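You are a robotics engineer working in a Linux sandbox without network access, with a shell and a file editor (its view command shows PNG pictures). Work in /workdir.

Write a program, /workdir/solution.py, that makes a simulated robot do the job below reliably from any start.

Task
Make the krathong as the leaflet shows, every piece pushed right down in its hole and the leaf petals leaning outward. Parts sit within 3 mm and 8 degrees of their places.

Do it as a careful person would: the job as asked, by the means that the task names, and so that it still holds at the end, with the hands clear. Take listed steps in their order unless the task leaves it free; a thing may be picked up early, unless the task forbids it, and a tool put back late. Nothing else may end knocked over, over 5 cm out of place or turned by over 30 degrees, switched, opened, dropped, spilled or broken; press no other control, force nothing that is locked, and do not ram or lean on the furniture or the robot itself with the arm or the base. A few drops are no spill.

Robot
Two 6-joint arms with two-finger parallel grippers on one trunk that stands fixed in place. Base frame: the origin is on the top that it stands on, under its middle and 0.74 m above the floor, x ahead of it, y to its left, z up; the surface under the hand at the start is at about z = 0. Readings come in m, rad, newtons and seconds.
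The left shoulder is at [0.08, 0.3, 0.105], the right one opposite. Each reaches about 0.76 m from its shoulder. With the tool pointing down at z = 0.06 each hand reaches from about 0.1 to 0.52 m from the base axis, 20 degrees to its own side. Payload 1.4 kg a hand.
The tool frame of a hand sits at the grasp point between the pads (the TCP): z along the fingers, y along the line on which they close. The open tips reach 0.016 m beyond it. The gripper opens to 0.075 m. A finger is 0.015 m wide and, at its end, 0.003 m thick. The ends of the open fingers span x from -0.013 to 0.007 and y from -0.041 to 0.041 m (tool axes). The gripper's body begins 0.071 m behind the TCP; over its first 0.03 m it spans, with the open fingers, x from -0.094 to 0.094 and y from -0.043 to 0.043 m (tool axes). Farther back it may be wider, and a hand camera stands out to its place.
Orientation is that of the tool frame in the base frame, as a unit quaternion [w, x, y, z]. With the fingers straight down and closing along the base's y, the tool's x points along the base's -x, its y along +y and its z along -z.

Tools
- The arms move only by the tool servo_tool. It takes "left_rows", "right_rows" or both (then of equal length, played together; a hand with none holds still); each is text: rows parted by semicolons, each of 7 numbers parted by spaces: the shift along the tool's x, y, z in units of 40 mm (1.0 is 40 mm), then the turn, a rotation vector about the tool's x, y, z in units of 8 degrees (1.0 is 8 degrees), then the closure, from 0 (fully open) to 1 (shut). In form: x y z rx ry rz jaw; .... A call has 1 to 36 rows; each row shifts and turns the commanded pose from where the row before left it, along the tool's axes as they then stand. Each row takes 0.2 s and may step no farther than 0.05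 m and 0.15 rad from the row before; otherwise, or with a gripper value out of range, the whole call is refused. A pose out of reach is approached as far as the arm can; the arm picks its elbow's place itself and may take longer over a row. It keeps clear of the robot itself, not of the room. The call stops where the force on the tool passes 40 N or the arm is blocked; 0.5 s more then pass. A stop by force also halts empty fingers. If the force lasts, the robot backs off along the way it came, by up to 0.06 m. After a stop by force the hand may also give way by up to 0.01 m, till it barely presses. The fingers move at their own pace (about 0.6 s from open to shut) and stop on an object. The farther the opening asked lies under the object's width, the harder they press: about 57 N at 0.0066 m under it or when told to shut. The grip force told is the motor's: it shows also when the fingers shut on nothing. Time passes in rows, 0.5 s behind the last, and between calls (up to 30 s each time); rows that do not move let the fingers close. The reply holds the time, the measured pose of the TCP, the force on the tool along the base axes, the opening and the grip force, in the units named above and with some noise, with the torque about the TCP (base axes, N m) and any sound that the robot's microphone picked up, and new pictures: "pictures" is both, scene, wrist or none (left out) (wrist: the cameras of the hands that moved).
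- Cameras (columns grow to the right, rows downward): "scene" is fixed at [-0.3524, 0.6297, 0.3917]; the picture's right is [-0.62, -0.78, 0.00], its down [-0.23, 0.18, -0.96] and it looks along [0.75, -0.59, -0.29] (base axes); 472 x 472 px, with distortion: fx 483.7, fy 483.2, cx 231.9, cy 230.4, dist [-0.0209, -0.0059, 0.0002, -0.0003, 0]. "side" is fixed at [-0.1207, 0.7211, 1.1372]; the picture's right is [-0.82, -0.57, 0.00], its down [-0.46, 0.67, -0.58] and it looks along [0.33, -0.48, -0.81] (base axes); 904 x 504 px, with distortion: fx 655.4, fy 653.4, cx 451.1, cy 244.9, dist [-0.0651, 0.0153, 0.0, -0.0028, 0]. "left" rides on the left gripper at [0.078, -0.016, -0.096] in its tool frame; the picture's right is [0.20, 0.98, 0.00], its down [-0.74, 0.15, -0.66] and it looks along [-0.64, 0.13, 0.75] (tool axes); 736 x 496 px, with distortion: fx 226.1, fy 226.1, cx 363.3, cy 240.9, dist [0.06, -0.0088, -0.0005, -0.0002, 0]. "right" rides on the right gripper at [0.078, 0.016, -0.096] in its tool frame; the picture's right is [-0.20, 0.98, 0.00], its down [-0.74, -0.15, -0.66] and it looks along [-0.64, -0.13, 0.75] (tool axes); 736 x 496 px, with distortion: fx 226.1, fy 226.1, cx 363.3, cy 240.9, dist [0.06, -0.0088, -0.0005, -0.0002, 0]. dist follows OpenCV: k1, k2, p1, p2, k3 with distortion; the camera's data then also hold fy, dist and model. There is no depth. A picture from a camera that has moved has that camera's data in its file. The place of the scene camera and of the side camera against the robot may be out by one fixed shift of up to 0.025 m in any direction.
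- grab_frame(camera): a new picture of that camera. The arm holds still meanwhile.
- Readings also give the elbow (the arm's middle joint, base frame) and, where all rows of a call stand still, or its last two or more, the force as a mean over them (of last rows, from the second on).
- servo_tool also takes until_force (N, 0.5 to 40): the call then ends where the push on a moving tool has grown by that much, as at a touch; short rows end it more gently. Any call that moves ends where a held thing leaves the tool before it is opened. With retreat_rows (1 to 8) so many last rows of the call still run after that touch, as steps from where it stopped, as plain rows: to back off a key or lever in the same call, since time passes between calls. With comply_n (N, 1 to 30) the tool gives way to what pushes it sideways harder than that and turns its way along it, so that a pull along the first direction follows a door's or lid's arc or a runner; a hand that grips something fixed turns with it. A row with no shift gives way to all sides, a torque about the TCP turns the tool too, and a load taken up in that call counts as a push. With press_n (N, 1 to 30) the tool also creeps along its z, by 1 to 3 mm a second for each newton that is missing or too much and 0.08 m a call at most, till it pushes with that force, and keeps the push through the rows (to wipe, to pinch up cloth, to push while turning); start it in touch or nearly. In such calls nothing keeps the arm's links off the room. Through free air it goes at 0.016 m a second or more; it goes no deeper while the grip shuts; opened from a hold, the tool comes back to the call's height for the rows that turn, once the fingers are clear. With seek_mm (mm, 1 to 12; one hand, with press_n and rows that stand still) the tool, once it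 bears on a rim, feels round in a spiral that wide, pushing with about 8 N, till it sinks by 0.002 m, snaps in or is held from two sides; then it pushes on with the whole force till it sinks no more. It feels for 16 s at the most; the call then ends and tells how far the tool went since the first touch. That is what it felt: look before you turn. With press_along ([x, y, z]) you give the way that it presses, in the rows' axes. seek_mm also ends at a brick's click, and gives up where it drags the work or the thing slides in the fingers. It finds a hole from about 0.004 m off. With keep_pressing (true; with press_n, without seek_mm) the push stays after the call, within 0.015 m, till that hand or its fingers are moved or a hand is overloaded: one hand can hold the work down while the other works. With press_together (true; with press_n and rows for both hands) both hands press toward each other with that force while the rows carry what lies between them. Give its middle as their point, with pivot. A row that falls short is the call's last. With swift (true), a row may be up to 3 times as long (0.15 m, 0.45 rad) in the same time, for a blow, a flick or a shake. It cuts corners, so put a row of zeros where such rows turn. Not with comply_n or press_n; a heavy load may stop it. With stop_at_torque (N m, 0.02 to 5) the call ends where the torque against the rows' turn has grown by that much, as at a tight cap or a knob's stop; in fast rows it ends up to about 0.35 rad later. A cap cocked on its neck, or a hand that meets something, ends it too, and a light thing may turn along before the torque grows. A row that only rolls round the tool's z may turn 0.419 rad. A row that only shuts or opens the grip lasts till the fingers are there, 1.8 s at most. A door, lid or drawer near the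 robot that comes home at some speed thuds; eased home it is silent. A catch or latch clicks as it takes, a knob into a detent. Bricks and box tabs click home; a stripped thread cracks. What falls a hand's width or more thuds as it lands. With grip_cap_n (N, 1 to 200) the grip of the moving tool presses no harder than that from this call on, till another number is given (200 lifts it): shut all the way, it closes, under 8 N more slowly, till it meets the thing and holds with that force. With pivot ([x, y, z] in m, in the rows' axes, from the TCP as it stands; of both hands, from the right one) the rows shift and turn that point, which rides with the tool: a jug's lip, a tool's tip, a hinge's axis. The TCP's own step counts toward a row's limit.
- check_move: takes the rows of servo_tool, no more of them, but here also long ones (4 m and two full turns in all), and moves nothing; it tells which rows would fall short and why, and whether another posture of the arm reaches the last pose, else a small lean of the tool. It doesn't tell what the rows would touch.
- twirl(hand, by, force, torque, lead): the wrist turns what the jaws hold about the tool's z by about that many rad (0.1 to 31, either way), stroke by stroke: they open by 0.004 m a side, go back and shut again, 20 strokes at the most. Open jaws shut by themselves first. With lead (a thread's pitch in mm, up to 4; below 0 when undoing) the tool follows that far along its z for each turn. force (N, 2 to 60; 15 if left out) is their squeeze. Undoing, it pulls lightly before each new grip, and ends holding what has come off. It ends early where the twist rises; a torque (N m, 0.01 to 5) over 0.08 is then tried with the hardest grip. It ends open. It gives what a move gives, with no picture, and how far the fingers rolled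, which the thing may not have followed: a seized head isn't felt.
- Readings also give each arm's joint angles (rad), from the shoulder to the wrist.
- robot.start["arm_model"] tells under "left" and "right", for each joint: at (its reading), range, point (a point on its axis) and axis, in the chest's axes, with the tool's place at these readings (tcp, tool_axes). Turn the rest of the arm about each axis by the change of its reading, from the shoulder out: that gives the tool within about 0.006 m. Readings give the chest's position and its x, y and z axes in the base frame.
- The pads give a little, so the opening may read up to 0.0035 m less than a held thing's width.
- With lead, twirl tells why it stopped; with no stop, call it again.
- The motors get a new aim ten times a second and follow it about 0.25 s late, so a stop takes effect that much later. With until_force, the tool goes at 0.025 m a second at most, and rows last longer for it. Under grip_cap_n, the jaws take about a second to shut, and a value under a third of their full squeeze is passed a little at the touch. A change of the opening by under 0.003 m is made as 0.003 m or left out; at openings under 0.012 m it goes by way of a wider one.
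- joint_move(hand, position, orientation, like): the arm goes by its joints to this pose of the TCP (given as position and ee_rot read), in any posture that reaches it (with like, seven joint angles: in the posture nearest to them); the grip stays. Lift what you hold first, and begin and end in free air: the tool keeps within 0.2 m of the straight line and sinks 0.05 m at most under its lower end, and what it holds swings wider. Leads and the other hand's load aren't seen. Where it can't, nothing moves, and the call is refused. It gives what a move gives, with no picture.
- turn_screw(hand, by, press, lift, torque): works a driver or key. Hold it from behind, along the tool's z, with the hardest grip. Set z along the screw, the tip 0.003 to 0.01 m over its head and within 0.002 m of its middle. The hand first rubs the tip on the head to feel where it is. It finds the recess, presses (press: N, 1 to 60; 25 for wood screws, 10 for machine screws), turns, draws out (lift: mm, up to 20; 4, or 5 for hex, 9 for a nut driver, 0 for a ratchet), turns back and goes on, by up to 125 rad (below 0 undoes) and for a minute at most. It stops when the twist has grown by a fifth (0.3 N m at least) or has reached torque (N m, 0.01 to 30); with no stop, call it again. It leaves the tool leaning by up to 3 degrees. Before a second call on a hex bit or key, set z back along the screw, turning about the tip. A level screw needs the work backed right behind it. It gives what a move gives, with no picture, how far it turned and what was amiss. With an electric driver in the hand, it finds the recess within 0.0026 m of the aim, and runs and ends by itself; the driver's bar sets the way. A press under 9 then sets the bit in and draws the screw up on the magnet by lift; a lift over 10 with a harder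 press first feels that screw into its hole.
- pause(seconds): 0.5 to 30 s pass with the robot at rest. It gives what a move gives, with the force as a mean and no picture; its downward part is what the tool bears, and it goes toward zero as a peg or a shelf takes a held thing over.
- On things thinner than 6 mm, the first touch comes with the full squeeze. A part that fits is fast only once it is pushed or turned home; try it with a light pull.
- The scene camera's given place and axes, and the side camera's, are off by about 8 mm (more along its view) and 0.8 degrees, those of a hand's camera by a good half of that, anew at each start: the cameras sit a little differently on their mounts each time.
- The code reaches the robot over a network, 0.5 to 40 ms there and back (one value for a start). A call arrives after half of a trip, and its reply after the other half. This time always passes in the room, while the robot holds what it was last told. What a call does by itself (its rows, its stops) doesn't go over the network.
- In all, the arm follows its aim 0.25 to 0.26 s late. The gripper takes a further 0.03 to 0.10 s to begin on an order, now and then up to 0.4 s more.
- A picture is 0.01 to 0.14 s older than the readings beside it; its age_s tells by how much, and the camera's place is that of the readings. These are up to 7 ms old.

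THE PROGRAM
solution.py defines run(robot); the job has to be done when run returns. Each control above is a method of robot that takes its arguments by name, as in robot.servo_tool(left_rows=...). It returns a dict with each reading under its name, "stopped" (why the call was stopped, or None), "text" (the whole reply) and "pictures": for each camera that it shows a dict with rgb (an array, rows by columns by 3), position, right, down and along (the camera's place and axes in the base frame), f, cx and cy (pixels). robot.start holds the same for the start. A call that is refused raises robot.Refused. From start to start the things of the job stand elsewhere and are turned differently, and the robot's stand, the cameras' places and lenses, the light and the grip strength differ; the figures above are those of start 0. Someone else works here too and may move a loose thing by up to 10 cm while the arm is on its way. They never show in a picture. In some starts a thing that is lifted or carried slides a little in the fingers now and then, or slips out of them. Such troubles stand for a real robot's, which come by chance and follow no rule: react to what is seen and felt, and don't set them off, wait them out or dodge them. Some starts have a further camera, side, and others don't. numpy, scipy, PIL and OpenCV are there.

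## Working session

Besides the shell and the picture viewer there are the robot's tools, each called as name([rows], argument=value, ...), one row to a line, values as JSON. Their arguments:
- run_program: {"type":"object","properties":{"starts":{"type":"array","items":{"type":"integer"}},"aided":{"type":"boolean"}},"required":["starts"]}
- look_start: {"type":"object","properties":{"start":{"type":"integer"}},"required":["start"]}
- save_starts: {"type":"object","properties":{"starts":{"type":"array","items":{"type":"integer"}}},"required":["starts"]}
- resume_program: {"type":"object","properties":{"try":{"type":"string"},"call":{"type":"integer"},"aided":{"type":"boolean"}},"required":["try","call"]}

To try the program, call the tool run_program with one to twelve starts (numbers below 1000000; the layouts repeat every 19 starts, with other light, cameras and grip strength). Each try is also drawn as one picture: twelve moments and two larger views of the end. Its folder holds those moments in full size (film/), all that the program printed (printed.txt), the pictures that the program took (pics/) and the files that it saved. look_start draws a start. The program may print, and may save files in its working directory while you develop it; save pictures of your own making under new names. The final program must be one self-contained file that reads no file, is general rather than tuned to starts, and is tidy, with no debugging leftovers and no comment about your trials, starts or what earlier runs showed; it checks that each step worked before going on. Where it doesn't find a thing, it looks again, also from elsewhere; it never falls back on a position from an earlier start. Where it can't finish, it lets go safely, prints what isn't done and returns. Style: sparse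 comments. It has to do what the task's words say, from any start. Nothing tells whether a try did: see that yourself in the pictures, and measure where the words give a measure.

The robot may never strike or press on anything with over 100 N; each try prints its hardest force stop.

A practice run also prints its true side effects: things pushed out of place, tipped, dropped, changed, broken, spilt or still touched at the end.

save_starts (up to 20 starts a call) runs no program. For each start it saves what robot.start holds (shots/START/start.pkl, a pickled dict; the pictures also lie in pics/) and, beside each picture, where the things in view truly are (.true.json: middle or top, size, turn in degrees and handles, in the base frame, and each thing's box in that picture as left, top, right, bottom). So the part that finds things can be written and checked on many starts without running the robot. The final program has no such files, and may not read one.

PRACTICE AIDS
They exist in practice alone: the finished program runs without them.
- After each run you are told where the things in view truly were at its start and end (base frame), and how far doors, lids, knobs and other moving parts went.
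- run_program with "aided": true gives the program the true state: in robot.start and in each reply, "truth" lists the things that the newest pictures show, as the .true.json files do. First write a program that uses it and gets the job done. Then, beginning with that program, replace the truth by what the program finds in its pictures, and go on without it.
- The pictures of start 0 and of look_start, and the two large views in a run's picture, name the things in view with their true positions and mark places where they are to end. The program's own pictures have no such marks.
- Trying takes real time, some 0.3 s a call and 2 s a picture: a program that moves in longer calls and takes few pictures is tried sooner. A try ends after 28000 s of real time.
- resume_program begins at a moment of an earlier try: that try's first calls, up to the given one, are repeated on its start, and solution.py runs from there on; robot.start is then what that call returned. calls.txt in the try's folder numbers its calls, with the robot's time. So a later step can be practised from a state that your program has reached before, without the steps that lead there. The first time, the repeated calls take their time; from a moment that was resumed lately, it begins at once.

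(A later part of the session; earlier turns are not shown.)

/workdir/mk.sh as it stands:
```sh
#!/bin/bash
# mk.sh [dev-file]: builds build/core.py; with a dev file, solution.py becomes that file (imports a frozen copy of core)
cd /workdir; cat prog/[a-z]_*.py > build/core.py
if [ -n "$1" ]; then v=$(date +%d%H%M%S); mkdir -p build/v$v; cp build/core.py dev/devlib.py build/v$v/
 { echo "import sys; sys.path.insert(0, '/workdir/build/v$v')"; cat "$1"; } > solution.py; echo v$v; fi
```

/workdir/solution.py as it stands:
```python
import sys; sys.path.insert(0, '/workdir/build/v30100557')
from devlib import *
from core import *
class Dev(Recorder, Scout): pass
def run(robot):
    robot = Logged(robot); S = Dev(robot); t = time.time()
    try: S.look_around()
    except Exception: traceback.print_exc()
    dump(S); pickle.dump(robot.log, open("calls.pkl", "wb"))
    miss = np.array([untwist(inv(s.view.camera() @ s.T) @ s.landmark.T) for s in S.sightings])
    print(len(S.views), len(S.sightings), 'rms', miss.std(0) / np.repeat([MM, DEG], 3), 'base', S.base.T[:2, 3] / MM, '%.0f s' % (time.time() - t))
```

```bash
cd /workdir; cat prog/d_rig.py prog/e_see.py
```

```text
# ---------------------------------------------------------------- the arms

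OPEN = 75 * MM
ROOM, FAR = 10 * MM, 35 * MM
PARK = np.array([-0.25, -0.3, 1.6, 1.3, 1.57, 0])
# What the readings may be out by: joint zeros, the foot's pose, the camera's pose on the hand, and sag.
ERROR_SPREAD = np.r_[DEG * np.array([1, 1, 1, 4, 4, 2]), [12 * MM] * 3, [DEG] * 3, [6 * MM] * 3, [0.5 * DEG] * 3,
                     [0.3 * DEG] * 4]


class Arm:
    def __init__(self, hand, start):
        self.hand, self.error, self.held = hand, np.zeros(len(ERROR_SPREAD)), None
        self.gains = np.ones(3, np.float32)
        self.read(start)
        self.aim, self.asked = self.q, OPEN
        picture = start['pictures'][hand]
        self.lens = Lens(picture)
        self.given_mount = inv(fk(hand, self.q)) @ camera_pose(picture)

    def read(self, reply):
        angles = np.delete(reply[self.hand + '_joint angles'], 2)
        finer = ik(self.hand, pose(fk(self.hand, angles)[:3, :3], reply[self.hand + '_position']))
        self.q = finer if np.abs(finer - angles).max() < 0.01 else angles
        self.width, self.squeeze = reply[self.hand + '_grip_width'], reply[self.hand + '_gripper_force']

    def offsets(self, q, error):
        fore = q[..., 1] + q[..., 2] - np.pi / 2
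        sag = np.zeros(np.shape(q))
        sag[..., 1] = error[18] * np.sin(q[..., 1]) + error[19] * np.cos(fore)
        sag[..., 2] = error[20] * np.cos(fore)
        sag[..., 3] = error[21] * np.cos(fore + q[..., 3])
        return error[:6] + sag

    def stand(self, error):
        return pose(p=foot(self.hand)) @ twist(error[6:12]) @ pose(p=-foot(self.hand))

    def mount(self, error=None):
        return self.given_mount @ twist((self.error if error is None else error)[12:18])

    def tool(self, q=None, error=None):
        """Where the tool truly is at these readings."""
        q, error = self.q if q is None else q, self.error if error is None else error
        return self.stand(error) @ fk(self.hand, q + self.offsets(q, error))

    def joints(self, T):
        """The readings at which the tool truly is at these poses."""
        q = ik(self.hand, inv(self.stand(self.error)) @ T)
        return q - self.offsets(q - self.error[:6], self.error)

    def hand_balls(self, width, load=None):
        fingers = FINGER_BALLS + [0, width / 2, 0, 0]
        balls = [fingers, fingers * [1, -1, 1, 1], HAND_BALLS * [1, SIDE[self.hand], 1, 1]]
        return np.vstack(balls + ([] if load is None else [load]))

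    def balls(self, q, width, load=None):
        """Centres and radii of balls that fill the arm: the links first, then the hand and its load."""
        stand, local = self.stand(self.error), self.hand_balls(width, load)
        tool, points = chain(self.hand, q + self.offsets(q, self.error))
        up = np.cross(points[:, 4] - points[:, 3], np.cross(EZ, points[:, 0] - foot(self.hand)))
        corner = points[:, 1] + 0.035 * unit(points[:, 2] - points[:, 1] + 0.2 * (points[:, 1] - points[:, 0]))
        links = np.concatenate([LINK_BLEND @ points, np.stack([corner, points[:, 4] + 0.055 * unit(up)], 1)], 1)
        centres = np.concatenate([links, apply(tool, local[:, :3])], 1)
        return apply(stand, centres), np.r_[LINK_RADII, local[:, 3]]


def link_balls():
    ends = np.eye(5)
    blend = [(1 - s) * ends[a] + s * ends[a + 1] for a, count in enumerate((6, 2, 5, 2)) for s in np.arange(count) / count]
    return np.array(blend + [ends[4]]), MM * np.array([60] + [48] * 5 + [55] * 2 + [45] * 5 + [52] * 3 + [55, 48])


LINK_BLEND, LINK_RADII = link_balls()
LINKS = len(LINK_RADII)


class Balls:
    """An arm as an obstacle."""

    def __init__(self, centres, radii):
        self.centres, self.radii = centres, radii
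        self.points = np.vstack([centres - radii[:, None], centres + radii[:, None]])

    def distance(self, P):
        return (cdist(P, self.centres) - self.radii).min(1)


def gaps(centres, radii, things):
    """The gap between each ball and the nearest thing or the table, up to FAR."""
    flat, r = centres.reshape(-1, 3), np.broadcast_to(radii, centres.shape[:-1]).ravel()
    out = np.minimum(flat[:, 2] - r, FAR)
    low = np.flatnonzero(flat[:, 2] - r < 0.15 + FAR)
    for thing in things:
        T = thing.T
        corners = apply(T, thing.shape.points)
        a, b = corners.min(0), corners.max(0)
        near = low if b[2] < 0.15 else np.arange(len(flat))
        for k in (1, 0, 2):
            near = near[np.abs(flat[near, k] - (a[k] + b[k]) / 2) - r[near] < (b[k] - a[k]) / 2 + FAR]
        if len(near):
            out[near] = np.minimum(out[near], thing.shape.distance(apply(inv(T), flat[near])) - r[near])
    return out.reshape(centres.shape[:-1])


def rod_distance(P, a, b):
    t = (((P - a) * (b - a)).sum(-1) / ((b - a) ** 2).sum(-1)).clip(0, 1)
    return norm(P - a - t[..., None] * (b - a))


class Rig:
    """Moves the arms round what is known to be on the table."""

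    def __init__(self, robot):
        self.robot = robot
        self.left, self.right = Arm('left', robot.start), Arm('right', robot.start)
        self.arms = (self.left, self.right)

    def other(self, arm):
        return self.right if arm is self.left else self.left

    def obstacles(self):
        raise NotImplementedError

    def load(self, arm):
        return None

    def as_obstacle(self, arm, q=None, width=None):
        centres, radii = arm.balls((arm.q if q is None else q)[None], arm.width if width is None else width,
                                   self.load(arm))
        return Thing(Balls(centres[0], radii))

    def room(self, arm, q, width, things, load=None, each=False):
        """The least gap between the arm, in each of these postures, and the things or the robot's own stand."""
        centres, radii = arm.balls(q, width, load)
        out = gaps(centres[:, 2:], radii[2:], things)
        hand, r = centres[:, LINKS:], radii[LINKS:]
        own = np.minimum(rod_distance(hand, foot(arm.hand), foot(arm.hand) + SHOULDER_Z * EZ) - 0.042,
                         rod_distance(hand, centres[:, :1], centres[:, 6:7]) - 0.045)
        out = np.minimum(out[:, LINKS - 2:], np.minimum(own - r, out[:, :LINKS - 2].min(1, keepdims=True)))
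        return out if each else out.min(1)

    def rows(self, arm, path, width):
        T = fk(arm.hand, np.vstack([arm.aim, path]))
        steps = untwist(inv(T[:-1]) @ T[1:]) / np.repeat([40 * MM, 8 * DEG], 3)
        return ';'.join(' '.join('%.6f' % v for v in [*step, 1 - width / OPEN]) for step in steps)

    def play(self, arm, path, **options):
        for k in range(0, len(path), 36):
            part = np.array(path[k:k + 36])
            reply = self.robot.servo_tool(**{arm.hand + '_rows': self.rows(arm, part, arm.asked)}, **options)
            for each in self.arms:
                each.read(reply)
            trouble = reply['stopped'] or next((v for key, v in reply.items() if 'out of reach' in key), None)
            arm.aim = arm.q if trouble else part[-1]
            if trouble:
                raise Setback(trouble)

    def grip(self, arm, width, **options):
        arm.asked = width
        self.play(arm, [arm.aim], **options)

    def slide(self, arm, T, step=8 * MM):
        """Takes the aim along a straight line, bent only where a joint would pass its limit."""
        path = arm.joints(straight(arm.tool(arm.aim), T, step))
        if slack(path).min() < -0.15:
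            raise Setback('out of reach')
        self.play(arm, path.clip(Q_LOW, Q_HIGH))

    def raised(self, arm, q, rise):
        """A posture with the tool higher by so much, leaning outward as far as it has to."""
        T = arm.tool(q)
        axis = unit(np.cross(T[:3, 3] - foot(arm.hand), EZ))
        options = arm.joints(pose(turn(axis, DEG * np.arange(0, 60, 2)) @ T[:3, :3], T[:3, 3] + rise * EZ))
        fine = slack(options) > 0.01
        return options[np.argmax(fine)] if fine.any() else q

    def trace(self, arm, stops, width, things):
        """Postures at short steps through the stops, the way covered, and the room at each."""
        path = [stops[0][None]]
        for a, b in zip(stops, stops[1:]):
            n = int(np.abs(b - a) @ [0.45, 0.45, 0.35, 0.25, 0.2, 0.12] / (9 * MM)) + 1
            path.append(a + (b - a) * np.arange(1, n + 1)[:, None] / n)
        path = np.vstack(path)
        T = fk(arm.hand, path)
        far, wide = gap(T[:-1], T[1:])
        way = np.r_[0, np.cumsum(np.maximum(far, 0.3 * wide))]
        return path, way, self.room(arm, path, width, things, self.load(arm))

    def route(self, arm, goal, things):
        """Rows to the goal that keep clear of the things; short ones where it is tight."""
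        start, width = arm.aim, max(arm.asked, arm.width)
        ends = np.minimum(self.room(arm, np.array([start, goal]), width, things, self.load(arm)), ROOM) - 1.5 * MM
        best = None
        for attempt in range(70):
            rises = RNG.uniform(0.01, 0.07 if attempt < 8 else 0.2, 2)
            stops = [self.raised(arm, q, rise) for q, rise in zip((start, goal), rises)] if attempt else []
            if attempt > 20:
                middle = (stops[0] + stops[1]) / 2 + RNG.normal([0, -0.3, 0, 0, 0, 0], 0.3)
                stops.insert(1, middle.clip(Q_LOW + 0.02, Q_HIGH - 0.02))
            path, way, room = self.trace(arm, [start, *stops, goal], width, things)
            need = np.minimum(ROOM, np.minimum(ends[0] + 0.1 * way, ends[1] + 0.1 * (way[-1] - way)))
            if (room >= need).all():
                best = path, way, room
                break
        if best is None:
            return None
        path, way, room = best
        pace = np.minimum(1.1 * ndimage.minimum_filter1d(room, 5), 12 * MM + 0.6 * (way[-1] - way)).clip(8 * MM, 38 * MM)
        ticks = np.r_[0, np.cumsum(np.diff(way) / pace[1:])]
        at = np.linspace(0, ticks[-1], int(ticks[-1]) + 2)[1:]
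        return np.stack([np.interp(at, ticks, angles) for angles in path.T], -1)

    def travel(self, arm, goal, things=None):
        other = self.other(arm)
        things = self.obstacles() if things is None else things
        path = self.route(arm, goal, things + [self.as_obstacle(other)])
        if path is None:
            raise Setback('no clear way for the %s arm' % arm.hand)
        self.play(arm, [*path, goal, goal])

    def look(self, arm):
        other = self.other(arm)
        for _ in range(3):
            picture = self.robot.grab_frame(camera=arm.hand)['pictures'][arm.hand]
            if gap(camera_pose(picture), fk(arm.hand, arm.q) @ arm.given_mount)[1] < 0.22 * DEG:
                break
            self.play(arm, [arm.aim])
        points = chain(other.hand, other.q + other.offsets(other.q, other.error))[1]
        cube = 0.04 * BEVELS
        links = [Solid(np.vstack([a + cube, b + cube])) for a, b in zip(points, points[1:])]
        motor = Shape([Solid(lathe([(0.033, -0.08), (0.033, -0.2)], 8) - CRANK * EX),
                       Solid(box((0, -0.034, -0.122), (0.104, 0.01, -0.09)) * [1, SIDE[other.hand], 1])])
        return View(arm, picture['rgb'], [Thing(Shape(links), other.stand(other.error)), Thing(motor, other.tool()),
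                                          Thing(gripper(other.width), other.tool())])

    def viewpoints(self, arm, targets, distance, elevation, most=250):
        """Clear postures from which the hand's camera has one of the targets in its picture."""
        count, targets = 30000, np.atleast_2d(targets)
        targets = targets[RNG.integers(len(targets), size=count)]
        pitch, yaw, roll = RNG.uniform([0.2, -1, -2], [2.1, 1, 2], (count, 3)).T
        R = (turn(EZ, heading(targets - foot(arm.hand)) + RNG.normal(0, 0.3, count)) @ turn(EY, pitch)
             @ turn(EZ, yaw) @ turn(EX, roll) @ TOOL_AT_REST @ arm.mount()[:3, :3])
        spot = np.c_[RNG.uniform([-0.9, -0.8], [0.9, 0.1], (count, 2)), np.ones(count)]
        ray = (R @ unit(spot)[..., None])[..., 0]
        k = np.abs(np.arcsin(-ray[:, 2]) / DEG - np.mean(elevation)) < np.ptp(elevation) / 2
        q = arm.joints(pose(R, targets - RNG.uniform(*distance, (count, 1)) * ray)[k] @ inv(arm.mount()))
        q = q[slack(q) > 0.04][:most]
        if not len(q):
            return q
        things = self.obstacles() + [self.as_obstacle(self.other(arm))]
        return q[self.room(arm, q, arm.asked, things, self.load(arm)) > ROOM + 2 * MM]

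    def in_sight(self, arm, q, points, margin=15):
        """Which points the camera has in its picture, past its own fingers, in each posture."""
        local = apply(inv(arm.tool(q)), points)
        mount = arm.mount()
        seen = arm.lens.covers(apply(inv(mount), local), margin)
        seen[seen] = ~gripper(arm.asked).crossed(mount[:3, 3], local[seen], 3 * MM)
        return seen



# ---------------------------------------------------------------- finding the base, and the arms' own errors

def level_grid(centre, half, step):
    ticks = np.arange(-half, half, step)
    return centre + ticks[:, None, None] * EX + ticks[:, None] * EY


def dark_spots(view, centre, half, step=0.6 * MM):
    """Places and areas of the dark spots that have a pale, even rim."""
    grid = level_grid(centre, half, step)
    grey = view.colour(view.pixel(grid))[..., :2].mean(-1)
    ground = cv2.morphologyEx(cv2.GaussianBlur(grey, (0, 0), 1.6), cv2.MORPH_CLOSE, np.ones((27, 27)))
    labels = ndimage.label(grey < 0.68 * ground)[0]
    spots = []
    for k, (rows, columns) in enumerate(ndimage.find_objects(labels), 1):
        around = np.s_[max(rows.start - 6, 0):rows.stop + 6, max(columns.start - 6, 0):columns.stop + 6]
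        spot = np.uint8(labels[around] == k)
        area = spot.sum() * step ** 2
        if 4e-6 < area < 260e-6:
            rim = cv2.dilate(spot, np.ones((9, 9))) > cv2.dilate(spot, np.ones((5, 5)))
            rim = grey[around][rim]
            if len(rim) and np.percentile(rim, 5) > max(0.65 * np.median(rim), 25):
                spots.append([*grid[around][spot > 0].mean(0), area])
    return np.array(spots).reshape(-1, 4)


def locate_base(view, guess, half):
    """The base's pose as this picture alone shows it, turned like the guess; None if it isn't in sight."""
    holes = np.array([T[:3, 3] for _, T in HOLES])
    areas = np.array([ConvexHull(MOUTHS[kind][:, :2]).volume for kind, _ in HOLES])
    spots = dark_spots(view, guess[:3, 3], half)
    turns = turn(EZ, heading(guess[:, 0]) + DEG * np.arange(-60, 60, 2))
    best = 6.0, None, None
    for centre in spots[spots[:, 3] > 50e-6, :3]:
        near = spots[norm(spots[:, :3] - centre) < 0.12]
        for scale in np.arange(0.8, 1.3, 0.03) if len(near) > 8 else ():
            miss = norm(centre + scale * (holes @ turns.swapaxes(1, 2))[:, :, None] - near[:, :3])
            miss += np.abs(np.log(near[:, 3] / scale ** 2 / areas[:, None])) > 0.9
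            score = np.exp(-(miss.min(2) / (5 * MM)) ** 2).sum(1)
            k = np.argmax(score)
            if score[k] > best[0]:
                best = score[k], pose(turns[k], centre), (near[miss[k].argmin(1), :3], miss[k].min(1) < 8 * MM)
    if best[1] is None:
        return None
    T, (found, paired) = best[1:]
    uv = view.pixel(found[paired])
    x = optimize.least_squares(lambda x: (view.pixel(apply(T @ twist(x), holes[paired])) - uv).ravel(), np.zeros(6),
                               loss='soft_l1', f_scale=0.5, x_scale=np.repeat([0.01, 0.05], 3)).x
    return T @ twist(x)


def locate_rack(views, side):
    """The rack on this side: the pale oblong of its board first, then its edges and holes."""
    step = 4 * MM
    grid = level_grid([0.33, 0.3 * SIDE[side], BOARD[2]], 0.38, step)
    P, votes, count = grid.reshape(-1, 3), 0, 0
    for view in views:
        red, green, blue = view.colour(view.pixel(P)).T + 1
        seen = view.sees(P) & (green < 1.04 * red) & (norm(P - view.eye()) < 0.55)
        votes, count = votes + seen * np.tanh((green / red - 0.82) / 0.04), count + seen
    pale = np.float32(votes / (count + 1)).reshape(grid.shape[:2])
    pale[grid[..., 1] * SIDE[side] < -0.02] = 0
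    best = -np.inf, None
    for R in turn(EZ, DEG * np.arange(-20, 21, 2)):
        beyond = (np.abs(level_grid(0, 0.24, step) @ R)[..., :2] - BOARD[:2]).max(-1)
        score = cv2.filter2D(pale, -1, np.where(beyond < 0, 0.3 + (beyond > -0.02), -1.0 * (beyond < 0.02)))
        if score.max() > best[0]:
            best = score.max(), pose(R, P[score.argmax()] * [1, 1, 0])
    rack = Holder(rack_shape(side), rack_holes(side), best[1], ((0.01, 0.01, 0.001), (0.001, 0.001, 0.05)))
    matches = fit(views, [rack], reaches=(7, 4, 3, 2), fixed=[view.node for view in views])
    return rack if agreement(matches, rack, within=2)[0] > 0.2 else None


def sighting(view, landmark, T, others=()):
    """The landmark's pose in the camera's frame, fitted from T on, with its covariance; None if it fits badly."""
    thing = Thing(landmark.shape, T, (8 * MM, 3 * DEG))
    share, count = agreement(fit([view], [thing], others, (5, 3, 2, 1.5), [view.node]), thing)
    if share < 0.55 or count < 50:
        return None
    return SimpleNamespace(view=view, landmark=landmark, T=inv(view.camera()) @ thing.T, cover=thing.node.cover)


def adjoint(T):
    R = T[:3, :3]
    return np.block([[R, np.cross(T[:3, 3], R.T).T], [np.zeros((3, 3)), R]])


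def calibrate(arms, sightings):
    """Finds the arms' errors, and the places of the landmarks on the table, that explain the sightings."""
    landmarks = list({s.landmark: None for s in sightings})
    play = np.diag(np.repeat([0.6 * MM, 0.15 * DEG], 3) ** 2)
    whiten = []
    for s in sightings:
        A = adjoint(inv(s.view.mount @ s.T))
        whiten.append(np.linalg.inv(np.linalg.cholesky(s.cover + A @ play @ A.T)))
    whiten, seen = np.array(whiten), np.array([s.T for s in sightings])
    q, which = np.array([s.view.q for s in sightings]), [landmarks.index(s.landmark) for s in sightings]
    starts = np.array([landmark.T for landmark in landmarks])
    n = len(arms) * len(ERROR_SPREAD)

    def unpack(x):
        moves = x[n:].reshape(-1, 3)
        return (x[:n].reshape(len(arms), -1) * ERROR_SPREAD,
                starts @ pose(turn(EZ, 0.1 * moves[:, 2]), 0.02 * moves * [1, 1, 0]))

    def misses(x):
        errors, places = unpack(x)
        cameras = np.zeros(seen.shape)
        for arm, error in zip(arms, errors):
            own = np.array([s.view.arm is arm for s in sightings])
            cameras[own] = arm.tool(q, error)[own] @ arm.mount(error)
        miss = (whiten @ untwist(inv(cameras @ seen) @ places[which])[..., None])[..., 0]
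        return np.r_[(miss / (1 + (miss ** 2).sum(1, keepdims=True) / 20) ** 0.25).ravel(), x[:n], 0.2 * x[n:]]

    start = np.r_[np.ravel([arm.error / ERROR_SPREAD for arm in arms]), np.zeros(3 * len(landmarks))]
    errors, places = unpack(optimize.least_squares(misses, start, max_nfev=12).x)
    for arm, error in zip(arms, errors):
        arm.error = error
    for landmark, T in zip(landmarks, places):
        landmark.node = Node(T)


class Scout(Rig):
    """Looks the table over, and keeps a map of what is on it."""

    def __init__(self, robot):
        super().__init__(robot)
        self.base, self.backdrop = None, UNSEEN
        self.views, self.sightings = [], []

    def obstacles(self):
        return STAND + self.backdrop + ([self.base] if self.base else [])

    def rise(self):
        for arm in self.arms:
            self.play(arm, arm.q - np.outer(np.linspace(0.05, 0.45, 6), np.eye(6)[1]))
        for arm in self.arms:
            self.travel(arm, PARK)

    def recalibrate(self):
        calibrate(self.arms, self.sightings)
        for view in self.views:
            view.renew()

    def balance(self, view, T):
        """Sets the camera's gains so that the base's top has its known colour."""
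        P = apply(T, np.vstack([ring(r * MM, n=30) for r in range(12, 72, 5)]))
        view.arm.gains *= np.float32(BASE_COLOUR / np.median(view.colour(view.pixel(P[view.sees(P)])), 0))

    def study_base(self, arm, count=6):
        """Looks at the base from postures as unlike as can be, and learns the arm's errors from that."""
        postures = []
        for attempt in range(count + 8):
            guess = self.base.T if self.base else pose(p=(0.3, -0.02, BASE_TOP))
            q = self.viewpoints(arm, guess[:3, 3], (0.22, 0.32) if postures else (0.3, 0.35),
                                (45 if postures else 62, 90))
            rim = apply(guess, ring(0.09 if postures else 0.17))
            worth = self.in_sight(arm, q, rim).mean(1) ** 3
            if postures:
                worth *= cdist(q, postures, w=[2, 2, 2, 1, 1, 0.4]).min(1)
            try:
                self.travel(arm, q[np.argmax(worth)])
            except Setback:
                continue
            view = self.look(arm)
            self.views.append(view)
            T = locate_base(view, guess, 0.15 if postures else 0.27)
            if T is None:
                continue
            base = self.base or Holder(base_shape(), HOLES, pose(turn(EZ, heading(T[:, 0])), [*T[:2, 3], BASE_TOP]))
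            seen = sighting(view, base, T)
            if seen:
                if not postures:
                    self.balance(view, T)
                self.base = base
                postures.append(arm.q)
                self.sightings.append(seen)
                self.recalibrate()
            if len(postures) == count:
                return
        raise Setback('the base was not found')

    def survey(self, arm, points, count, distance=(0.24, 0.34)):
        """Pictures that between them show the points from several sides."""
        views, earlier = [], []
        for _ in range(count + 4):
            q = self.viewpoints(arm, points, distance, (35, 90))
            if len(views) == count or not len(q):
                break
            rays = points - (arm.tool(q) @ arm.mount())[:, None, :3, 3]
            seen = self.in_sight(arm, q, points) * np.minimum(distance[0] * 1.2 / norm(rays), 1) ** 1.5
            worth = seen.copy()
            for old_rays, old_seen in earlier:
                worth *= 1 - old_seen * (0.4 + 0.55 * np.exp(-(norm(unit(rays) - unit(old_rays)) / 0.4) ** 2))
            k = np.argmax(worth.sum(1))
            try:
                self.travel(arm, q[k])
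            except Setback:
                continue
            earlier.append((rays[k], seen[k]))
            views.append(self.look(arm))
        self.views += views
        return views

    def look_around(self):
        self.rise()
        for arm in self.arms:
            self.study_base(arm)
            low, high = (-0.03, 0.58) if arm is self.left else (-0.69, 0.03)
            points = np.array([[x, y, 0.02] for x in np.arange(0.1, 0.56, 0.04) for y in np.arange(low, high, 0.04)])
            self.survey(arm, points[np.abs(norm(points - foot(arm.hand)) - 0.32) < 0.23], 8)
            self.travel(arm, PARK)
```

```bash
cd /workdir; cat prog/f_find.py dev/devlib.py dev/survey.py tmp/hd.py tmp/t18.py tmp/t5.py tmp/truth.py tmp/fake.py
```

```text
# ---------------------------------------------------------------- finding the pieces

MAIN_TINT = {'petal': 'green', 'marigold': 'orange', 'amaranth': 'purple', 'candle': 'yellow', 'incense': 'red'}
FLOWERS = ('marigold', 'amaranth')
SURE = 0.62


class Piece(Thing):
    def __init__(self, kind, T, spread=(6 * MM, 12 * DEG)):
        super().__init__(piece_shape(kind), T, spread)
        self.kind = kind

    @property
    def centre(self):
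        return apply(self.T, self.shape.hull.centre)


def votes(views, P, tints, partly=0.0):
    """The share of the pictures in which each point shows each tint; another piece's tint counts partly."""
    table = np.array([[1.0 if name == tint else partly * (name in MAIN_TINT.values()) for tint in tints] for name in TINTS])
    total, count = np.zeros((len(P), len(tints))), np.full((len(P), 1), 0.4)
    for view in views:
        seen = view.tint_at(P)
        weight = ((seen != TINTS.index('hidden')) * np.minimum(0.3 / norm(P - view.eye()), 1) ** 3)[:, None]
        total += weight * table[seen]
        count += weight
    return total / count


def best_views(views, point, count, things=()):
    """The nearest pictures that show the point."""
    around = point + 0.015 * np.eye(4, 3)
    views = [view for view in views if view.sees(around, things).sum() > 2]
    return sorted(views, key=lambda view: norm(view.eye() - point))[:count]


@functools.lru_cache(None)
def probes(kind):
    """Points just inside a piece's parts, with their tints and weights."""
    points, tints, weights = [], [], []
    for solid in piece_shape(kind).solids:
        if solid.colour in TINTS:
            inner = solid.centre + (solid.points - solid.centre) * (0.85 if solid.radius > 6 * MM else 0.3)
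            chosen = [inner.mean(0)]
            for _ in range(int(solid.radius / (3 * MM))):
                chosen.append(inner[cdist(inner, chosen).min(1).argmax()])
            points += chosen
            tints += [solid.colour] * len(chosen)
            weights += [len(chosen) ** -0.6] * len(chosen)
    return np.array(points), tints, np.array(weights) / sum(weights)


def clearance(P, things):
    """How far points are from the table and the things."""
    return gaps(P, 0.0, things)


def likely_poses(views, kind, spot, known, count=5):
    """Poses round the spot at which the piece rests on something, and its parts show their tints in the pictures."""
    points, tints, weights = probes(kind)
    names, main = sorted(set(tints)), points[np.array(tints) == MAIN_TINT[kind]].mean(0)
    corners = piece_shape(kind).points[::1 if kind == 'petal' else 3]
    step, cells = 2.2 * MM, int((min(norm(corners - main).max(), 0.06) + 0.018) / (2.2 * MM))
    grid = spot + step * np.moveaxis(np.mgrid[-cells:cells + 1, -cells:cells + 1, -cells:cells + 1], 0, -1)
    free, field = clearance(grid, known), np.zeros(grid.shape[:3] + (len(names),), np.float32)
    field[free > -2 * MM] = votes(views, grid[free > -2 * MM], names, 0.5)
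    field = ndimage.gaussian_filter(field, (0.6, 0.6, 0.6, 0))
    which = [names.index(tint) for tint in tints]

    def cell(T, P):
        return tuple(np.moveaxis(np.rint((apply(T, P) - spot) / step).astype(int).clip(-cells, cells) + cells, -1, 0))

    def merit(T):
        lowest = free[cell(T, corners)].min(-1)
        return field[(*cell(T, points), which)] @ weights - 25 * (np.abs(lowest) - 2.5 * MM).clip(0, 0.01)

    n = 24000 if kind == 'petal' else 6000
    R = (turn(EZ, RNG.uniform(-np.pi, np.pi, n)) @ turn(EX, RNG.normal(np.pi / 2, 0.6, n))
         @ turn(EZ, np.pi * RNG.integers(2, size=n) + RNG.normal(0, 0.6, n)))
    T = pose(R, RNG.normal(spot, 8 * MM, (n, 3)) - R @ main)
    if kind == 'petal':
        bud, odds = points[tints.index('white')], field[..., names.index('white')].ravel().astype(float) ** 8 + 1e-12
        T[::2, :3, 3] = grid.reshape(-1, 3)[RNG.choice(len(odds), n // 2, p=odds / odds.sum())] - R[::2] @ bud
    T = T[norm(apply(T, main) - spot) < 0.03]
    for keep, scale in ((400, 1), (300, 0.7), (200, 0.5), (150, 0.4), (100, 0.3), (100, 0.2), (100, 0.15)):
        T = T[np.argsort(-merit(T))[:keep]]
        moves = RNG.normal(size=(len(T), 16, 6)) * np.repeat([3 * MM, 12 * DEG], 3) * scale
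        moves[:, 0] = 0
        pivots = pose(p=points[RNG.integers(len(points), size=(len(T), 16))])
        T = T[:, None] @ pivots @ twist(moves) @ inv(pivots)
        T = T[np.arange(len(T)), merit(T).argmax(1)]
    chosen = []
    for each in T[np.argsort(-merit(T))]:
        if merit(each) > 0.35 and all(differ(kind, each, other) for other in chosen):
            chosen.append(each)
    return chosen[:count]


def differ(kind, A, B):
    far, wide = gap(A, B)
    return far > 8 * MM or (wide if kind == 'petal' else norm(A[:3, 2] - B[:3, 2])) > 0.45


def turned_over(T):
    """The pose of a petal that has the same outline but shows its other face."""
    return T @ pose(turn(unit([0, 0.24, 1]), np.pi))


def quality(matches, piece):
    """How well a piece's parts and marks lie on the edges: each colour counts by the root of its length."""
    parts = np.array([agreement(matches, piece, [colour]) for colour in np.unique(piece.shape.colours)])
    return parts[:, 0] @ np.sqrt(parts[:, 1]) / (np.sqrt(parts[:, 1]).sum() + 1)


def fitted(views, kind, T, others, upright=False):
    """A piece moved from T onto the pictures' edges. Its quality is less where it lacks its tint, floats or sinks."""
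    piece = Piece(kind, T, ((4 * MM, 4 * MM, 0.5 * MM), (DEG, DEG, 4 * DEG)) if upright else (6 * MM, 12 * DEG))
    piece.quality = quality(fit(views, [piece], others, (5, 3, 2, 1.5), [view.node for view in views]), piece)
    piece.upright = upright
    if kind != 'incense':
        piece.quality -= max(0.4 - tint_share(views, piece), 0)
    if not upright:
        resting = piece.shape.solids[-1] if kind in FLOWERS else piece.shape
        sunk, floating = (clearance(apply(piece.T, part.points), others).min() for part in (piece.shape, resting))
        piece.quality -= 0.05 + 30 * (max(-sunk - 3 * MM, 0) + max(floating - 3 * MM, 0))
    return piece


def tint_share(views, piece):
    points, tints, _ = probes(piece.kind)
    tint = MAIN_TINT[piece.kind]
    return votes(views, apply(piece.T, points[np.array(tints) == tint]), [tint]).mean()


def piece_in(views, kind, hole, known):
    """The piece that stands in a hole, if there seems to be one."""
    views = best_views(views, hole[:3, 3] + 0.02 * EZ, 9, known)
    poses = [hole, hole @ pose(turn(EZ, np.pi))][:1 + (kind == 'petal')]
    tries = [fitted(views, kind, T, known, True) for T in poses
             if len(views) > 1 and (kind == 'incense' or tint_share(views, Piece(kind, T)) > 0.4)]
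    return max(tries, key=lambda piece: piece.quality, default=None)


def piece_at(views, kind, spot, known):
    """The piece that best explains what the pictures show at the spot."""
    views, tries = best_views(views, spot, 9, known), []
    if len(views) < 2:
        return None
    if kind in FLOWERS:
        column = spot * [1, 1, 0] + np.arange(0, 0.05, 0.5 * MM)[:, None] * EZ
        ground = column[np.argmax(clearance(column, [thing for thing in known if not isinstance(thing, Piece)]) > 0)]
        tries.append(fitted(views, kind, pose(p=ground - piece_shape(kind).points[:, 2].min() * EZ), known, True))
        if tries[0].quality > SURE + 0.1:
            return tries[0]
    for T in likely_poses(views, kind, spot, known):
        tries.append(fitted(views, kind, T, known))
        if kind == 'petal':
            tries.append(fitted(views, kind, turned_over(tries[-1].T), known))
        if max(piece.quality for piece in tries) > SURE + 0.1:
            break
    return max(tries, key=lambda piece: piece.quality, default=None)


def find_pieces(views, kind, count, P, known):
    """Up to so many pieces of a kind that lie among the points and are not known yet; the clearest are taken first."""
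    found, tree = [], cKDTree(P)

    def take(piece, least):
        others = [thing for thing in known + found if isinstance(thing, Piece)]
        if piece and piece.quality > least and all(norm(piece.centre - other.centre) > 9 * MM for other in others):
            found.append(piece)

    for rack in known:
        for name, T in rack.holes if isinstance(rack, Holder) else ():
            if name == kind and len(found) < count and tree.query((rack.T @ T)[:3, 3])[0] < 0.01:
                take(piece_in(views, kind, rack.T @ T, known), 0.45 if kind == 'incense' else SURE)
    if len(found) == count:
        return found
    share = votes(views, P, [MAIN_TINT[kind]])[:, 0]
    P, share = P[share > 0.3], share[share > 0.3]
    around = cKDTree(P).query_ball_point(P, 13 * MM)
    for least in (SURE, 0.3):
        untried = np.all([thing.distance(P) > 7 * MM * isinstance(thing, Piece) for thing in known + found], 0)
        for _ in range(2 * (count - len(found)) + 2):
            if len(found) == count or not untried.any():
                break
            weight = untried * share ** 4
            spot = P[np.argmax([weight[near].sum() for near in around] * untried)]
            piece = piece_at(views, kind, spot, known + found)
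            take(piece, least)
            untried &= norm(P - spot) > 20 * MM
            if piece and piece.quality > 0.45:
                untried &= piece.distance(P) > 7 * MM
    return found
"""Practice-only helpers: plain dumps of what the program saw."""
import pickle, time, traceback, cv2, numpy as np
import core as C
np.set_printoptions(precision=2, suppress=True, linewidth=170)
def png(rgb): return cv2.imencode('.png', np.ascontiguousarray(rgb), [cv2.IMWRITE_PNG_COMPRESSION, 1])[1]
def plain_start(start):
    s = dict(start); s['pictures'] = {h: dict(start['pictures'][h]) for h in ('left', 'right')}
    return s
class Recorder:
    """Mixin: notes every picture with both arms' readings."""
    def look(self, arm):
        view = super().look(arm)
        view.note = dict(hand=arm.hand, q={a.hand: a.q for a in self.arms}, width={a.hand: a.width for a in self.arms})
        self.__dict__.setdefault('shots', []).append(dict(view.note, png=png(view.rgb)))
        return view
def dump(S, name='survey.pkl'):
    pickle.dump(dict(start=plain_start(S.robot.start), shots=S.shots, error={a.hand: a.error for a in S.arms},
                     gains={a.hand: a.gains for a in S.arms}, base=S.base.T if S.base else None,
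                     calib=[S.views.index(s.view) for s in S.sightings]), open(name, 'wb'))
def restore(path, cls=None):
    d = pickle.load(open(path, 'rb'))
    class R:
        start = d['start']
        def grab_frame(self, camera):
            a = getattr(S, camera); T = C.fk(camera, a.q) @ a.given_mount
            return {'pictures': {camera: dict(rgb=self.rgb, position=T[:3, 3], right=T[:3, 0], along=T[:3, 2])}}
    r = R(); S = (cls or C.Scout)(r)
    for a in S.arms: a.error, a.gains = d['error'][a.hand], d['gains'][a.hand]
    S.base = C.Thing(C.base_shape(), d['base'])
    for s in d['shots']:
        for a in S.arms: a.q, a.width = s['q'][a.hand], s['width'][a.hand]; a.aim = a.q
        r.rgb = cv2.imdecode(s['png'], 1)
        S.views.append(S.look(getattr(S, s['hand'])))
    S.calib = d['calib']
    return S
class Logged:
    """Wraps the robot: keeps every reply, prints the stops."""
    def __init__(self, robot):
        self.robot, self.start, self.Refused, self.log = robot, robot.start, robot.Refused, []
    def __getattr__(self, name):
        def call(**k):
            r = getattr(self.robot, name)(**k)
            self.log.append((name, k, {a: b for a, b in r.items() if a not in ('pictures', 'text')}))
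            why = r.get('stopped') or next((v for a, v in r.items() if 'out of reach' in a), None)
            if why:
                h = 'left' if 'left_rows' in k else 'right'
                print('  call', len(self.log), h, str(why)[:90], np.delete(r[h + '_joint angles'], 2), np.round(r[h + '_ft_force']))
            return r
        return call
from devlib import *
from core import *
class Dev(Recorder, Scout): pass
def run(robot):
    robot = Logged(robot); S = Dev(robot); t = time.time()
    try: S.look_around()
    except Exception: traceback.print_exc()
    dump(S); pickle.dump(robot.log, open("calls.pkl", "wb"))
    miss = np.array([untwist(inv(s.view.camera() @ s.T) @ s.landmark.T) for s in S.sightings])
    print(len(S.views), len(S.sightings), 'rms', miss.std(0) / np.repeat([MM, DEG], 3), 'base', S.base.T[:2, 3] / MM, '%.0f s' % (time.time() - t))
import sys,pickle,time,glob;sys.path[:0]=['/workdir/build','/workdir/tmp','/workdir/dev']
from core import *;from devlib import *;from truth import start_truth
from mont import mont
def survey(n,cls=None): return restore(sorted(glob.glob(f'/workdir/runs/*_start{n}/survey.pkl'))[-1],cls)
def ortho(views,z,x0,x1,y0,y1,step):
    X,Y=np.meshgrid(np.arange(x1,x0,-step),np.arange(y1,y0,-step),indexing='ij');P=np.stack([X,Y,0*X+z],-1).reshape(-1,3)
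    st=[]
    for v in views:
        ok=v.sees(P)&(norm(P-v.eye())<.6);c=np.full((len(P),3),np.nan,np.float32);c[ok]=v.colour(v.pixel(P[ok]));st.append(c)
    import warnings;warnings.simplefilter('ignore')
    return np.nan_to_num(np.nanmedian(st,0)).reshape(X.shape+(3,)).clip(0,255).astype(np.uint8)[...,::-1].copy()
def draw(view,things,scale=1,gamma=.7,reach=2):
    im=cv2.resize((255*((view.rgb*view.arm.gains)/255.).clip(0,1)**gamma).astype(np.uint8)[...,::-1],None,fx=scale,fy=scale,interpolation=cv2.INTER_CUBIC)
    for t in things:
        m=match(view,t,things,reach)
        if m is None: continue
        for u,w,e in zip((view.pixel(apply(t.T,m.P))+.5)*scale-.5,m.weight,m.miss): cv2.circle(im,(int(u[0]*16),int(u[1]*16)),14,(255,255,0) if w>.3 and abs(e)<1.2 else (0,0,255),-1,cv2.LINE_AA,4)
    return im
def crop(view,things,t,half=.06,n=300,gamma=.7):
    C=view.camera();d=np.asarray(t)-C[:3,3];R=frame(d,np.cross(d,EZ+[1e-3,0,0]));g=np.linspace(-half,half,n);X_,Y_=np.meshgrid(g,g)
    W=np.asarray(t)+X_[...,None]*R[:,0]+Y_[...,None]*R[:,1]
    im=cv2.remap(np.ascontiguousarray((view.rgb*view.arm.gains)[...,::-1]).astype(np.float32),view.pixel(W).astype(np.float32),None,cv2.INTER_CUBIC)
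    im=(255*(im.clip(0,255)/255.)**gamma).astype(np.uint8);ff=norm(d)*(n-1)/2/half
    for tg in things:
        m=match(view,tg,things,2)
        if m is None: continue
        p=(apply(tg.T,m.P)-C[:3,3])@R;uv=p[:,:2]/p[:,2:]*ff+(n-1)/2
        for u,w,e in zip(uv,m.weight,m.miss):
            if np.abs(u).max()<3000: cv2.circle(im,(int(round(u[0]*16)),int(round(u[1]*16))),16,(255,255,0) if w>.3 and abs(e)<1.2 else (0,0,255),-1,cv2.LINE_AA,4)
    return im
def tile(ims,cols,name='/workdir/tmp/m.png'):
    ims=list(ims)
    while len(ims)%cols: ims.append(ims[0]*0)
    cv2.imwrite(name,np.vstack([np.hstack(ims[k:k+cols]) for k in range(0,len(ims),cols)]))
ALL=(0,1,2,3,5,7,10,13,14,15,16)
def full(n,cls=None):
    import os
    S=survey(n,cls);f=f'/workdir/tmp/full{n}.pkl'
    if not os.path.exists(f):
        racks={side:locate_rack([v for v in S.views if v.arm.hand==side],side) for side in SIDE};L=[S.base,*racks.values()]
        for it in range(2): S.sightings=[s for s in (sighting(v,r,r.T) for v in S.views for r in L) if s];S.recalibrate()
        fit(S.views,L,reaches=(8,4,2,1.5))
        pickle.dump(([l.T for l in L],[a.error for a in S.arms],[v.node.T for v in S.views]),open(f,'wb'))
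    L,E,V=pickle.load(open(f,'rb'));S.base=Holder(base_shape(),HOLES,L[0]);S.racks=[Holder(rack_shape(s),rack_holes(s),T) for s,T in zip(SIDE,L[1:])]
    for a,e in zip(S.arms,E): a.error=e
    for v,T in zip(S.views,V): v.renew(T)
    S.truth=start_truth(n);S.off=S.base.T[:3,3]-[*[t for t in S.truth if 'base' in t['name']][0]['centre'][:2],.04]
    return S
from hd import *
NAME={'petal':'petal','marigold':'marigold','amaranth':'globe'}
def check(S,p):
    if p.kind not in NAME: return (apply(inv(S.racks[1].T),p.T[:3,3])*1e3).round(),round(np.arccos(p.T[2,2])/DEG)
    t=min((t for t in S.truth if NAME[p.kind] in t['name']),key=lambda t:norm(t['centre']+S.off-p.centre))
    return ((p.centre-t['centre']-S.off)*1e3).round(),round(np.arccos(p.T[2,2].clip(-1,1))/DEG),t['tilt']
if __name__=='__main__':
  for n in map(int,sys.argv[1:]):
    S=full(n);t0=time.time();known=[S.base,*S.racks];far=min(r.T[0,3] for r in S.racks)+.15;out=[];line=''
    P=np.moveaxis(np.mgrid[.08:.56:.005,-.7:.66:.005,.004:.07:.006],0,-1).reshape(-1,3);P=P[((P[:,0]<far)|(P[:,1]>S.racks[0].T[1,3]-.05))&(P[:,1]<S.racks[0].T[1,3]+.29)]
    for kind,c in (('marigold',3),('amaranth',3),('candle',1),('incense',3),('petal',9)):
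        F=find_pieces(S.views,kind,c,P,known);known+=F;out+=F
        ch=[check(S,p) for p in F];bad=[(norm(e[0])>12 or abs(e[1]-e[2])>7 if len(e)==3 else e[1]>3) or p.quality<.6 for p,e in zip(F,ch)]
        line+=' %s%d %.2f'%(kind[0],len(F),np.median([p.quality for p in F]))+''.join(' <%d: %.2f %s>'%(out.index(p),p.quality,' '.join(map(str,e))) for p,e,b in zip(F,ch,bad) if b)
    print(n,'%.0fs'%(time.time()-t0),line,flush=True)
    pickle.dump([(p.kind,p.T) for p in out],open(f'tmp/pieces{n}.pkl','wb'))
from hd import *
def meet(eye_a, ray_a, eye_b, ray_b):
    """Where two rays pass nearest to each other, and by what angle they miss."""
    d, c = eye_b - eye_a, (ray_a * ray_b).sum(-1)
    u, v = (ray_a * d).sum(-1), (ray_b * d).sum(-1)
    s, t = (u - c * v) / (1 - c * c + 1e-9), (c * u - v) / (1 - c * c + 1e-9)
    a, b = eye_a + s[..., None] * ray_a, eye_b + t[..., None] * ray_b
    return (a + b) / 2, np.where((s > 0.05) & (t > 0.05) & (c < 0.99), norm(a - b) / np.abs(s + t), 1)
def feature_points(views):
    sift, found = cv2.SIFT_create(2500, contrastThreshold=0.012), []
    for view in views:
        keys, codes = sift.detectAndCompute(cv2.cvtColor(view.rgb, cv2.COLOR_RGB2GRAY), None)
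        rays = view.ray([key.pt for key in keys])
        k = view.sees(view.eye() + 0.3 * rays) & (rays[:, 0] > 0.1)
        found.append((view.eye(), rays[k], unit(np.sqrt(codes[k])).astype(np.float32)))
    points=[]
    for (i,(eye_a, rays_a, codes_a)), (j,(eye_b, rays_b, codes_b)) in itertools.combinations(enumerate(found), 2):
        if len(rays_a) and len(rays_b):
            alike = codes_a @ codes_b.T
            a = np.flatnonzero(alike.argmax(0)[alike.argmax(1)] == np.arange(len(alike)))
            b = alike.argmax(1)[a]
            P, miss = meet(eye_a, rays_a[a], eye_b, rays_b[b])
            points.append(P[(miss < 0.004) & (alike[a, b] > 0.88)])
    return np.vstack(points)
ims=[]
for n in (15,0,14,16):
    S=survey(n);t=time.time();P=feature_points(S.views);P=P[(P[:,2]>.015)&(P[:,2]<.45)&(P[:,0]<.8)]
    c=np.array([len(a) for a in cKDTree(P).query_ball_point(P,.015)]);print(len(P),(c>3).sum(),time.time()-t)
    st=.0025;im=ortho(S.views[::2],0,0,.8,-.8,.85,st)//2;px=lambda x,y:(int((.85-y)/st),int((.8-x)/st))
    col=cv2.applyColorMap(np.uint8((P[:,2]/.33).clip(0,1)*255)[:,None],cv2.COLORMAP_JET)[:,0]
    for p,k,cc in zip(P,c,col): cv2.circle(im,px(*p[:2]),1 if k>3 else 0,tuple(map(int,cc)),-1)
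    ims.append(im)
cv2.imwrite('tmp/m.png',np.vstack([np.hstack(ims[k:k+2]) for k in range(0,4,2)]))
import json,glob,numpy as np
def start_truth(n):
    out=[]
    for f in sorted(glob.glob(f'/workdir/shots/{n%19}/pics/*.true.json')):
        d=json.load(open(f));d=d if isinstance(d,list) else d['things']
        for t in d:
            if not any(t['name']==o['name'] and np.allclose(t['centre'],o['centre'],atol=.002) for o in out): out.append(t)
    return out
"""A kinematic stand-in for the robot: follows rows exactly, gives blank pictures."""
import pickle,numpy as np
class Fake:
    class Refused(Exception): pass
    def __init__(s,C,n):
        s.C=C;s.start=pickle.load(open(f'/workdir/shots/{n}/start.pkl','rb'));s.T={};s.w={};s.calls=0;s.rows=0
        for h in ('left','right'): s.T[h]=C.fk(h,np.delete(s.start[h+'_joint angles'],2));s.w[h]=.075
    def reply(s):
        r={'stopped':None}
        for h in s.T:
            r[h+'_position']=s.T[h][:3,3];r[h+'_joint angles']=np.insert(s.C.ik(h,s.T[h]),2,0);r[h+'_grip_width']=s.w[h];r[h+'_gripper_force']=0
        return r
    def servo_tool(s,**k):
        s.calls+=1
        for h in s.T:
            for row in k.get(h+'_rows','').split(';'):
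                if not row: continue
                v=np.array(row.split(),float);x=v[:6]*np.repeat([.04,np.radians(8)],3);s.rows+=1
                assert np.linalg.norm(x[:3])<.05 and np.linalg.norm(x[3:])<.15,x
                s.T[h]=s.T[h]@s.C.twist(x);s.w[h]=.075*(1-v[6])
        return s.reply()
    def grab_frame(s,camera): return {'pictures':{camera:s.start['pictures'][camera]}}
```

View /workdir/start0/pics/000_side.png

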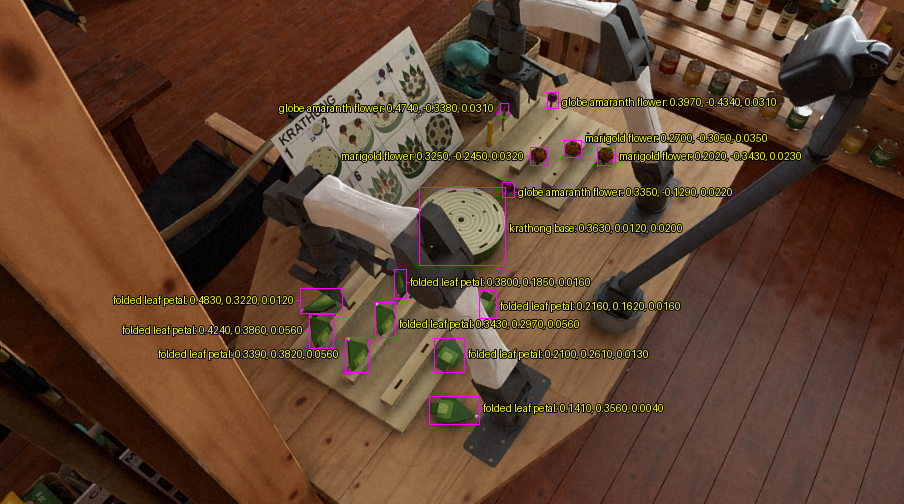

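```bash
cd /workdir; ./mk.sh; export OMP_NUM_THREADS=1 OPENBLAS_NUM_THREADS=1; (python tmp/t18.py 0 1 2 3 5 7 > tmp/o1.txt 2>&1 &) ; python tmp/t18.py 10 13 14 15 16 > tmp/o2.txt 2>&1; sleep 45; cat tmp/o1.txt tmp/o2.txt; cat tmp/t19.py
```

```text
0 42s  m3 0.67 a3 0.34 <4: 0.34 [ 2. -2.  3.] 3 0> <5: 0.30 [ 8. 12. -9.] 67 0> c1 0.63 i3 0.61 <8: 0.57 [ 85. -29.  28.] 2> p8 0.81 <17: 0.41 [-2.  3. -1.] 52 49>
1 29s  m3 0.77 a3 0.62 <5: 0.57 [ 4. -3. -4.] 2 0> c1 0.62 i3 0.82 p9 0.85
2 30s  m3 0.74 a3 0.46 <4: 0.46 [ 2. -1. -0.] 1 0> <5: 0.39 [ 2. -3. -8.] 1 0> c1 0.89 i3 0.58 <7: 0.58 [ 85. -88.  28.] 2> <8: 0.55 [ 84. -28.  28.] 2> p9 0.86 <18: 0.43 [-7.  2. -0.] 78 118>
3 55s  m3 0.69 a3 0.70 <5: 0.47 [-4. -5. -4.] 2 0> c1 0.57 <6: 0.57 [86. 90. 22.] 1> i3 0.59 <8: 0.59 [ 84. -29.  28.] 1> <9: 0.52 [85. 32. 28.] 1> p8 0.72 <16: 0.43 [-0.  3. 20.] 80 84> <17: 0.53 [ 3. -4. -4.] 86 107>
5 22s  m3 0.78 a3 0.82 c1 0.89 i3 0.79 p9 0.78 <16: 0.31 [ -3. -19.  14.] 40 0> <17: 0.36 [ 12. -24.  36.] 35 0> <18: 0.35 [-6. -4.  4.] 75 96>
7 39s  m3 0.76 a3 0.67 <4: 0.67 [ 1. -3.  0.] 8 0> <5: 0.56 [ 3. -6.  3.] 30 0> c1 0.58 <6: 0.58 [86. 91. 22.] 0> i3 0.77 p9 0.80 <17: 0.30 [ 7.  6. -1.] 77 107> <18: 0.36 [ -4. -13.   2.] 75 78>
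10 25s  m3 0.78 a3 0.86 c1 0.80 i3 0.78 p8 0.87 <17: 0.31 [-17. -26.  13.] 55 87>
13 49s  m3 0.67 <2: 0.48 [-8.  1. -6.] 2 0> a3 0.61 <5: 0.45 [-5. -2. -0.] 2 0> c1 0.55 <6: 0.55 [86. 90. 26.] 1> i3 0.77 <9: 0.75 [85. 30. 28.] 4> p8 0.80
14 31s  m3 0.73 a3 0.70 <5: 0.38 [ 3. -3.  2.] 25 0> c1 0.88 i3 0.70 <8: 0.59 [ 84. -28.  29.] 2> p8 0.87 <17: 0.67 [10. 19.  9.] 27 0>
15 33s  m3 0.69 a2 0.77 c1 0.52 <5: 0.52 [86. 90. 16.] 1> i3 0.73 p9 0.79
16 39s  m3 0.53 <0: 0.82 [10. -5. -5.] 0 0> <1: 0.53 [ 7. -8.  2.] 65 60> <2: 0.43 [ 4. -9. -2.] 163 180> a3 0.40 <4: 0.32 [10. -4. -8.] 1 0> <5: 0.40 [ 8. -2.  2.] 2 0> c1 0.66 <6: 0.66 [85. 95. 83.] 180> i3 0.49 <7: 0.49 [ 84. -87.  28.] 2> <8: 0.46 [ 85. -27.  28.] 2> p8 0.68
from hd import *
ims=[]
for n in (0,7,13):
    S=full(n);T=S.racks[1].T
    for y in (.09,-.03):
        p=apply(T,[.085,y,.08]);ims+=[crop(v,[],p,.07,240) for v in best_views(S.views,p,1 if n else 2)][-1:]
for n,ks in ((0,(7,8)),(7,(12,15,16,17))):
    S=full(n);F=[Piece(k,T) for k,T in pickle.load(open(f'tmp/pieces{n}.pkl','rb'))]
    for k in ks: ims+=[crop(v,[f for f in F if norm(f.centre-F[k].centre)<.1],F[k].centre,.065,240) for v in best_views(S.views,F[k].centre,2)]
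tile(ims,6)
```

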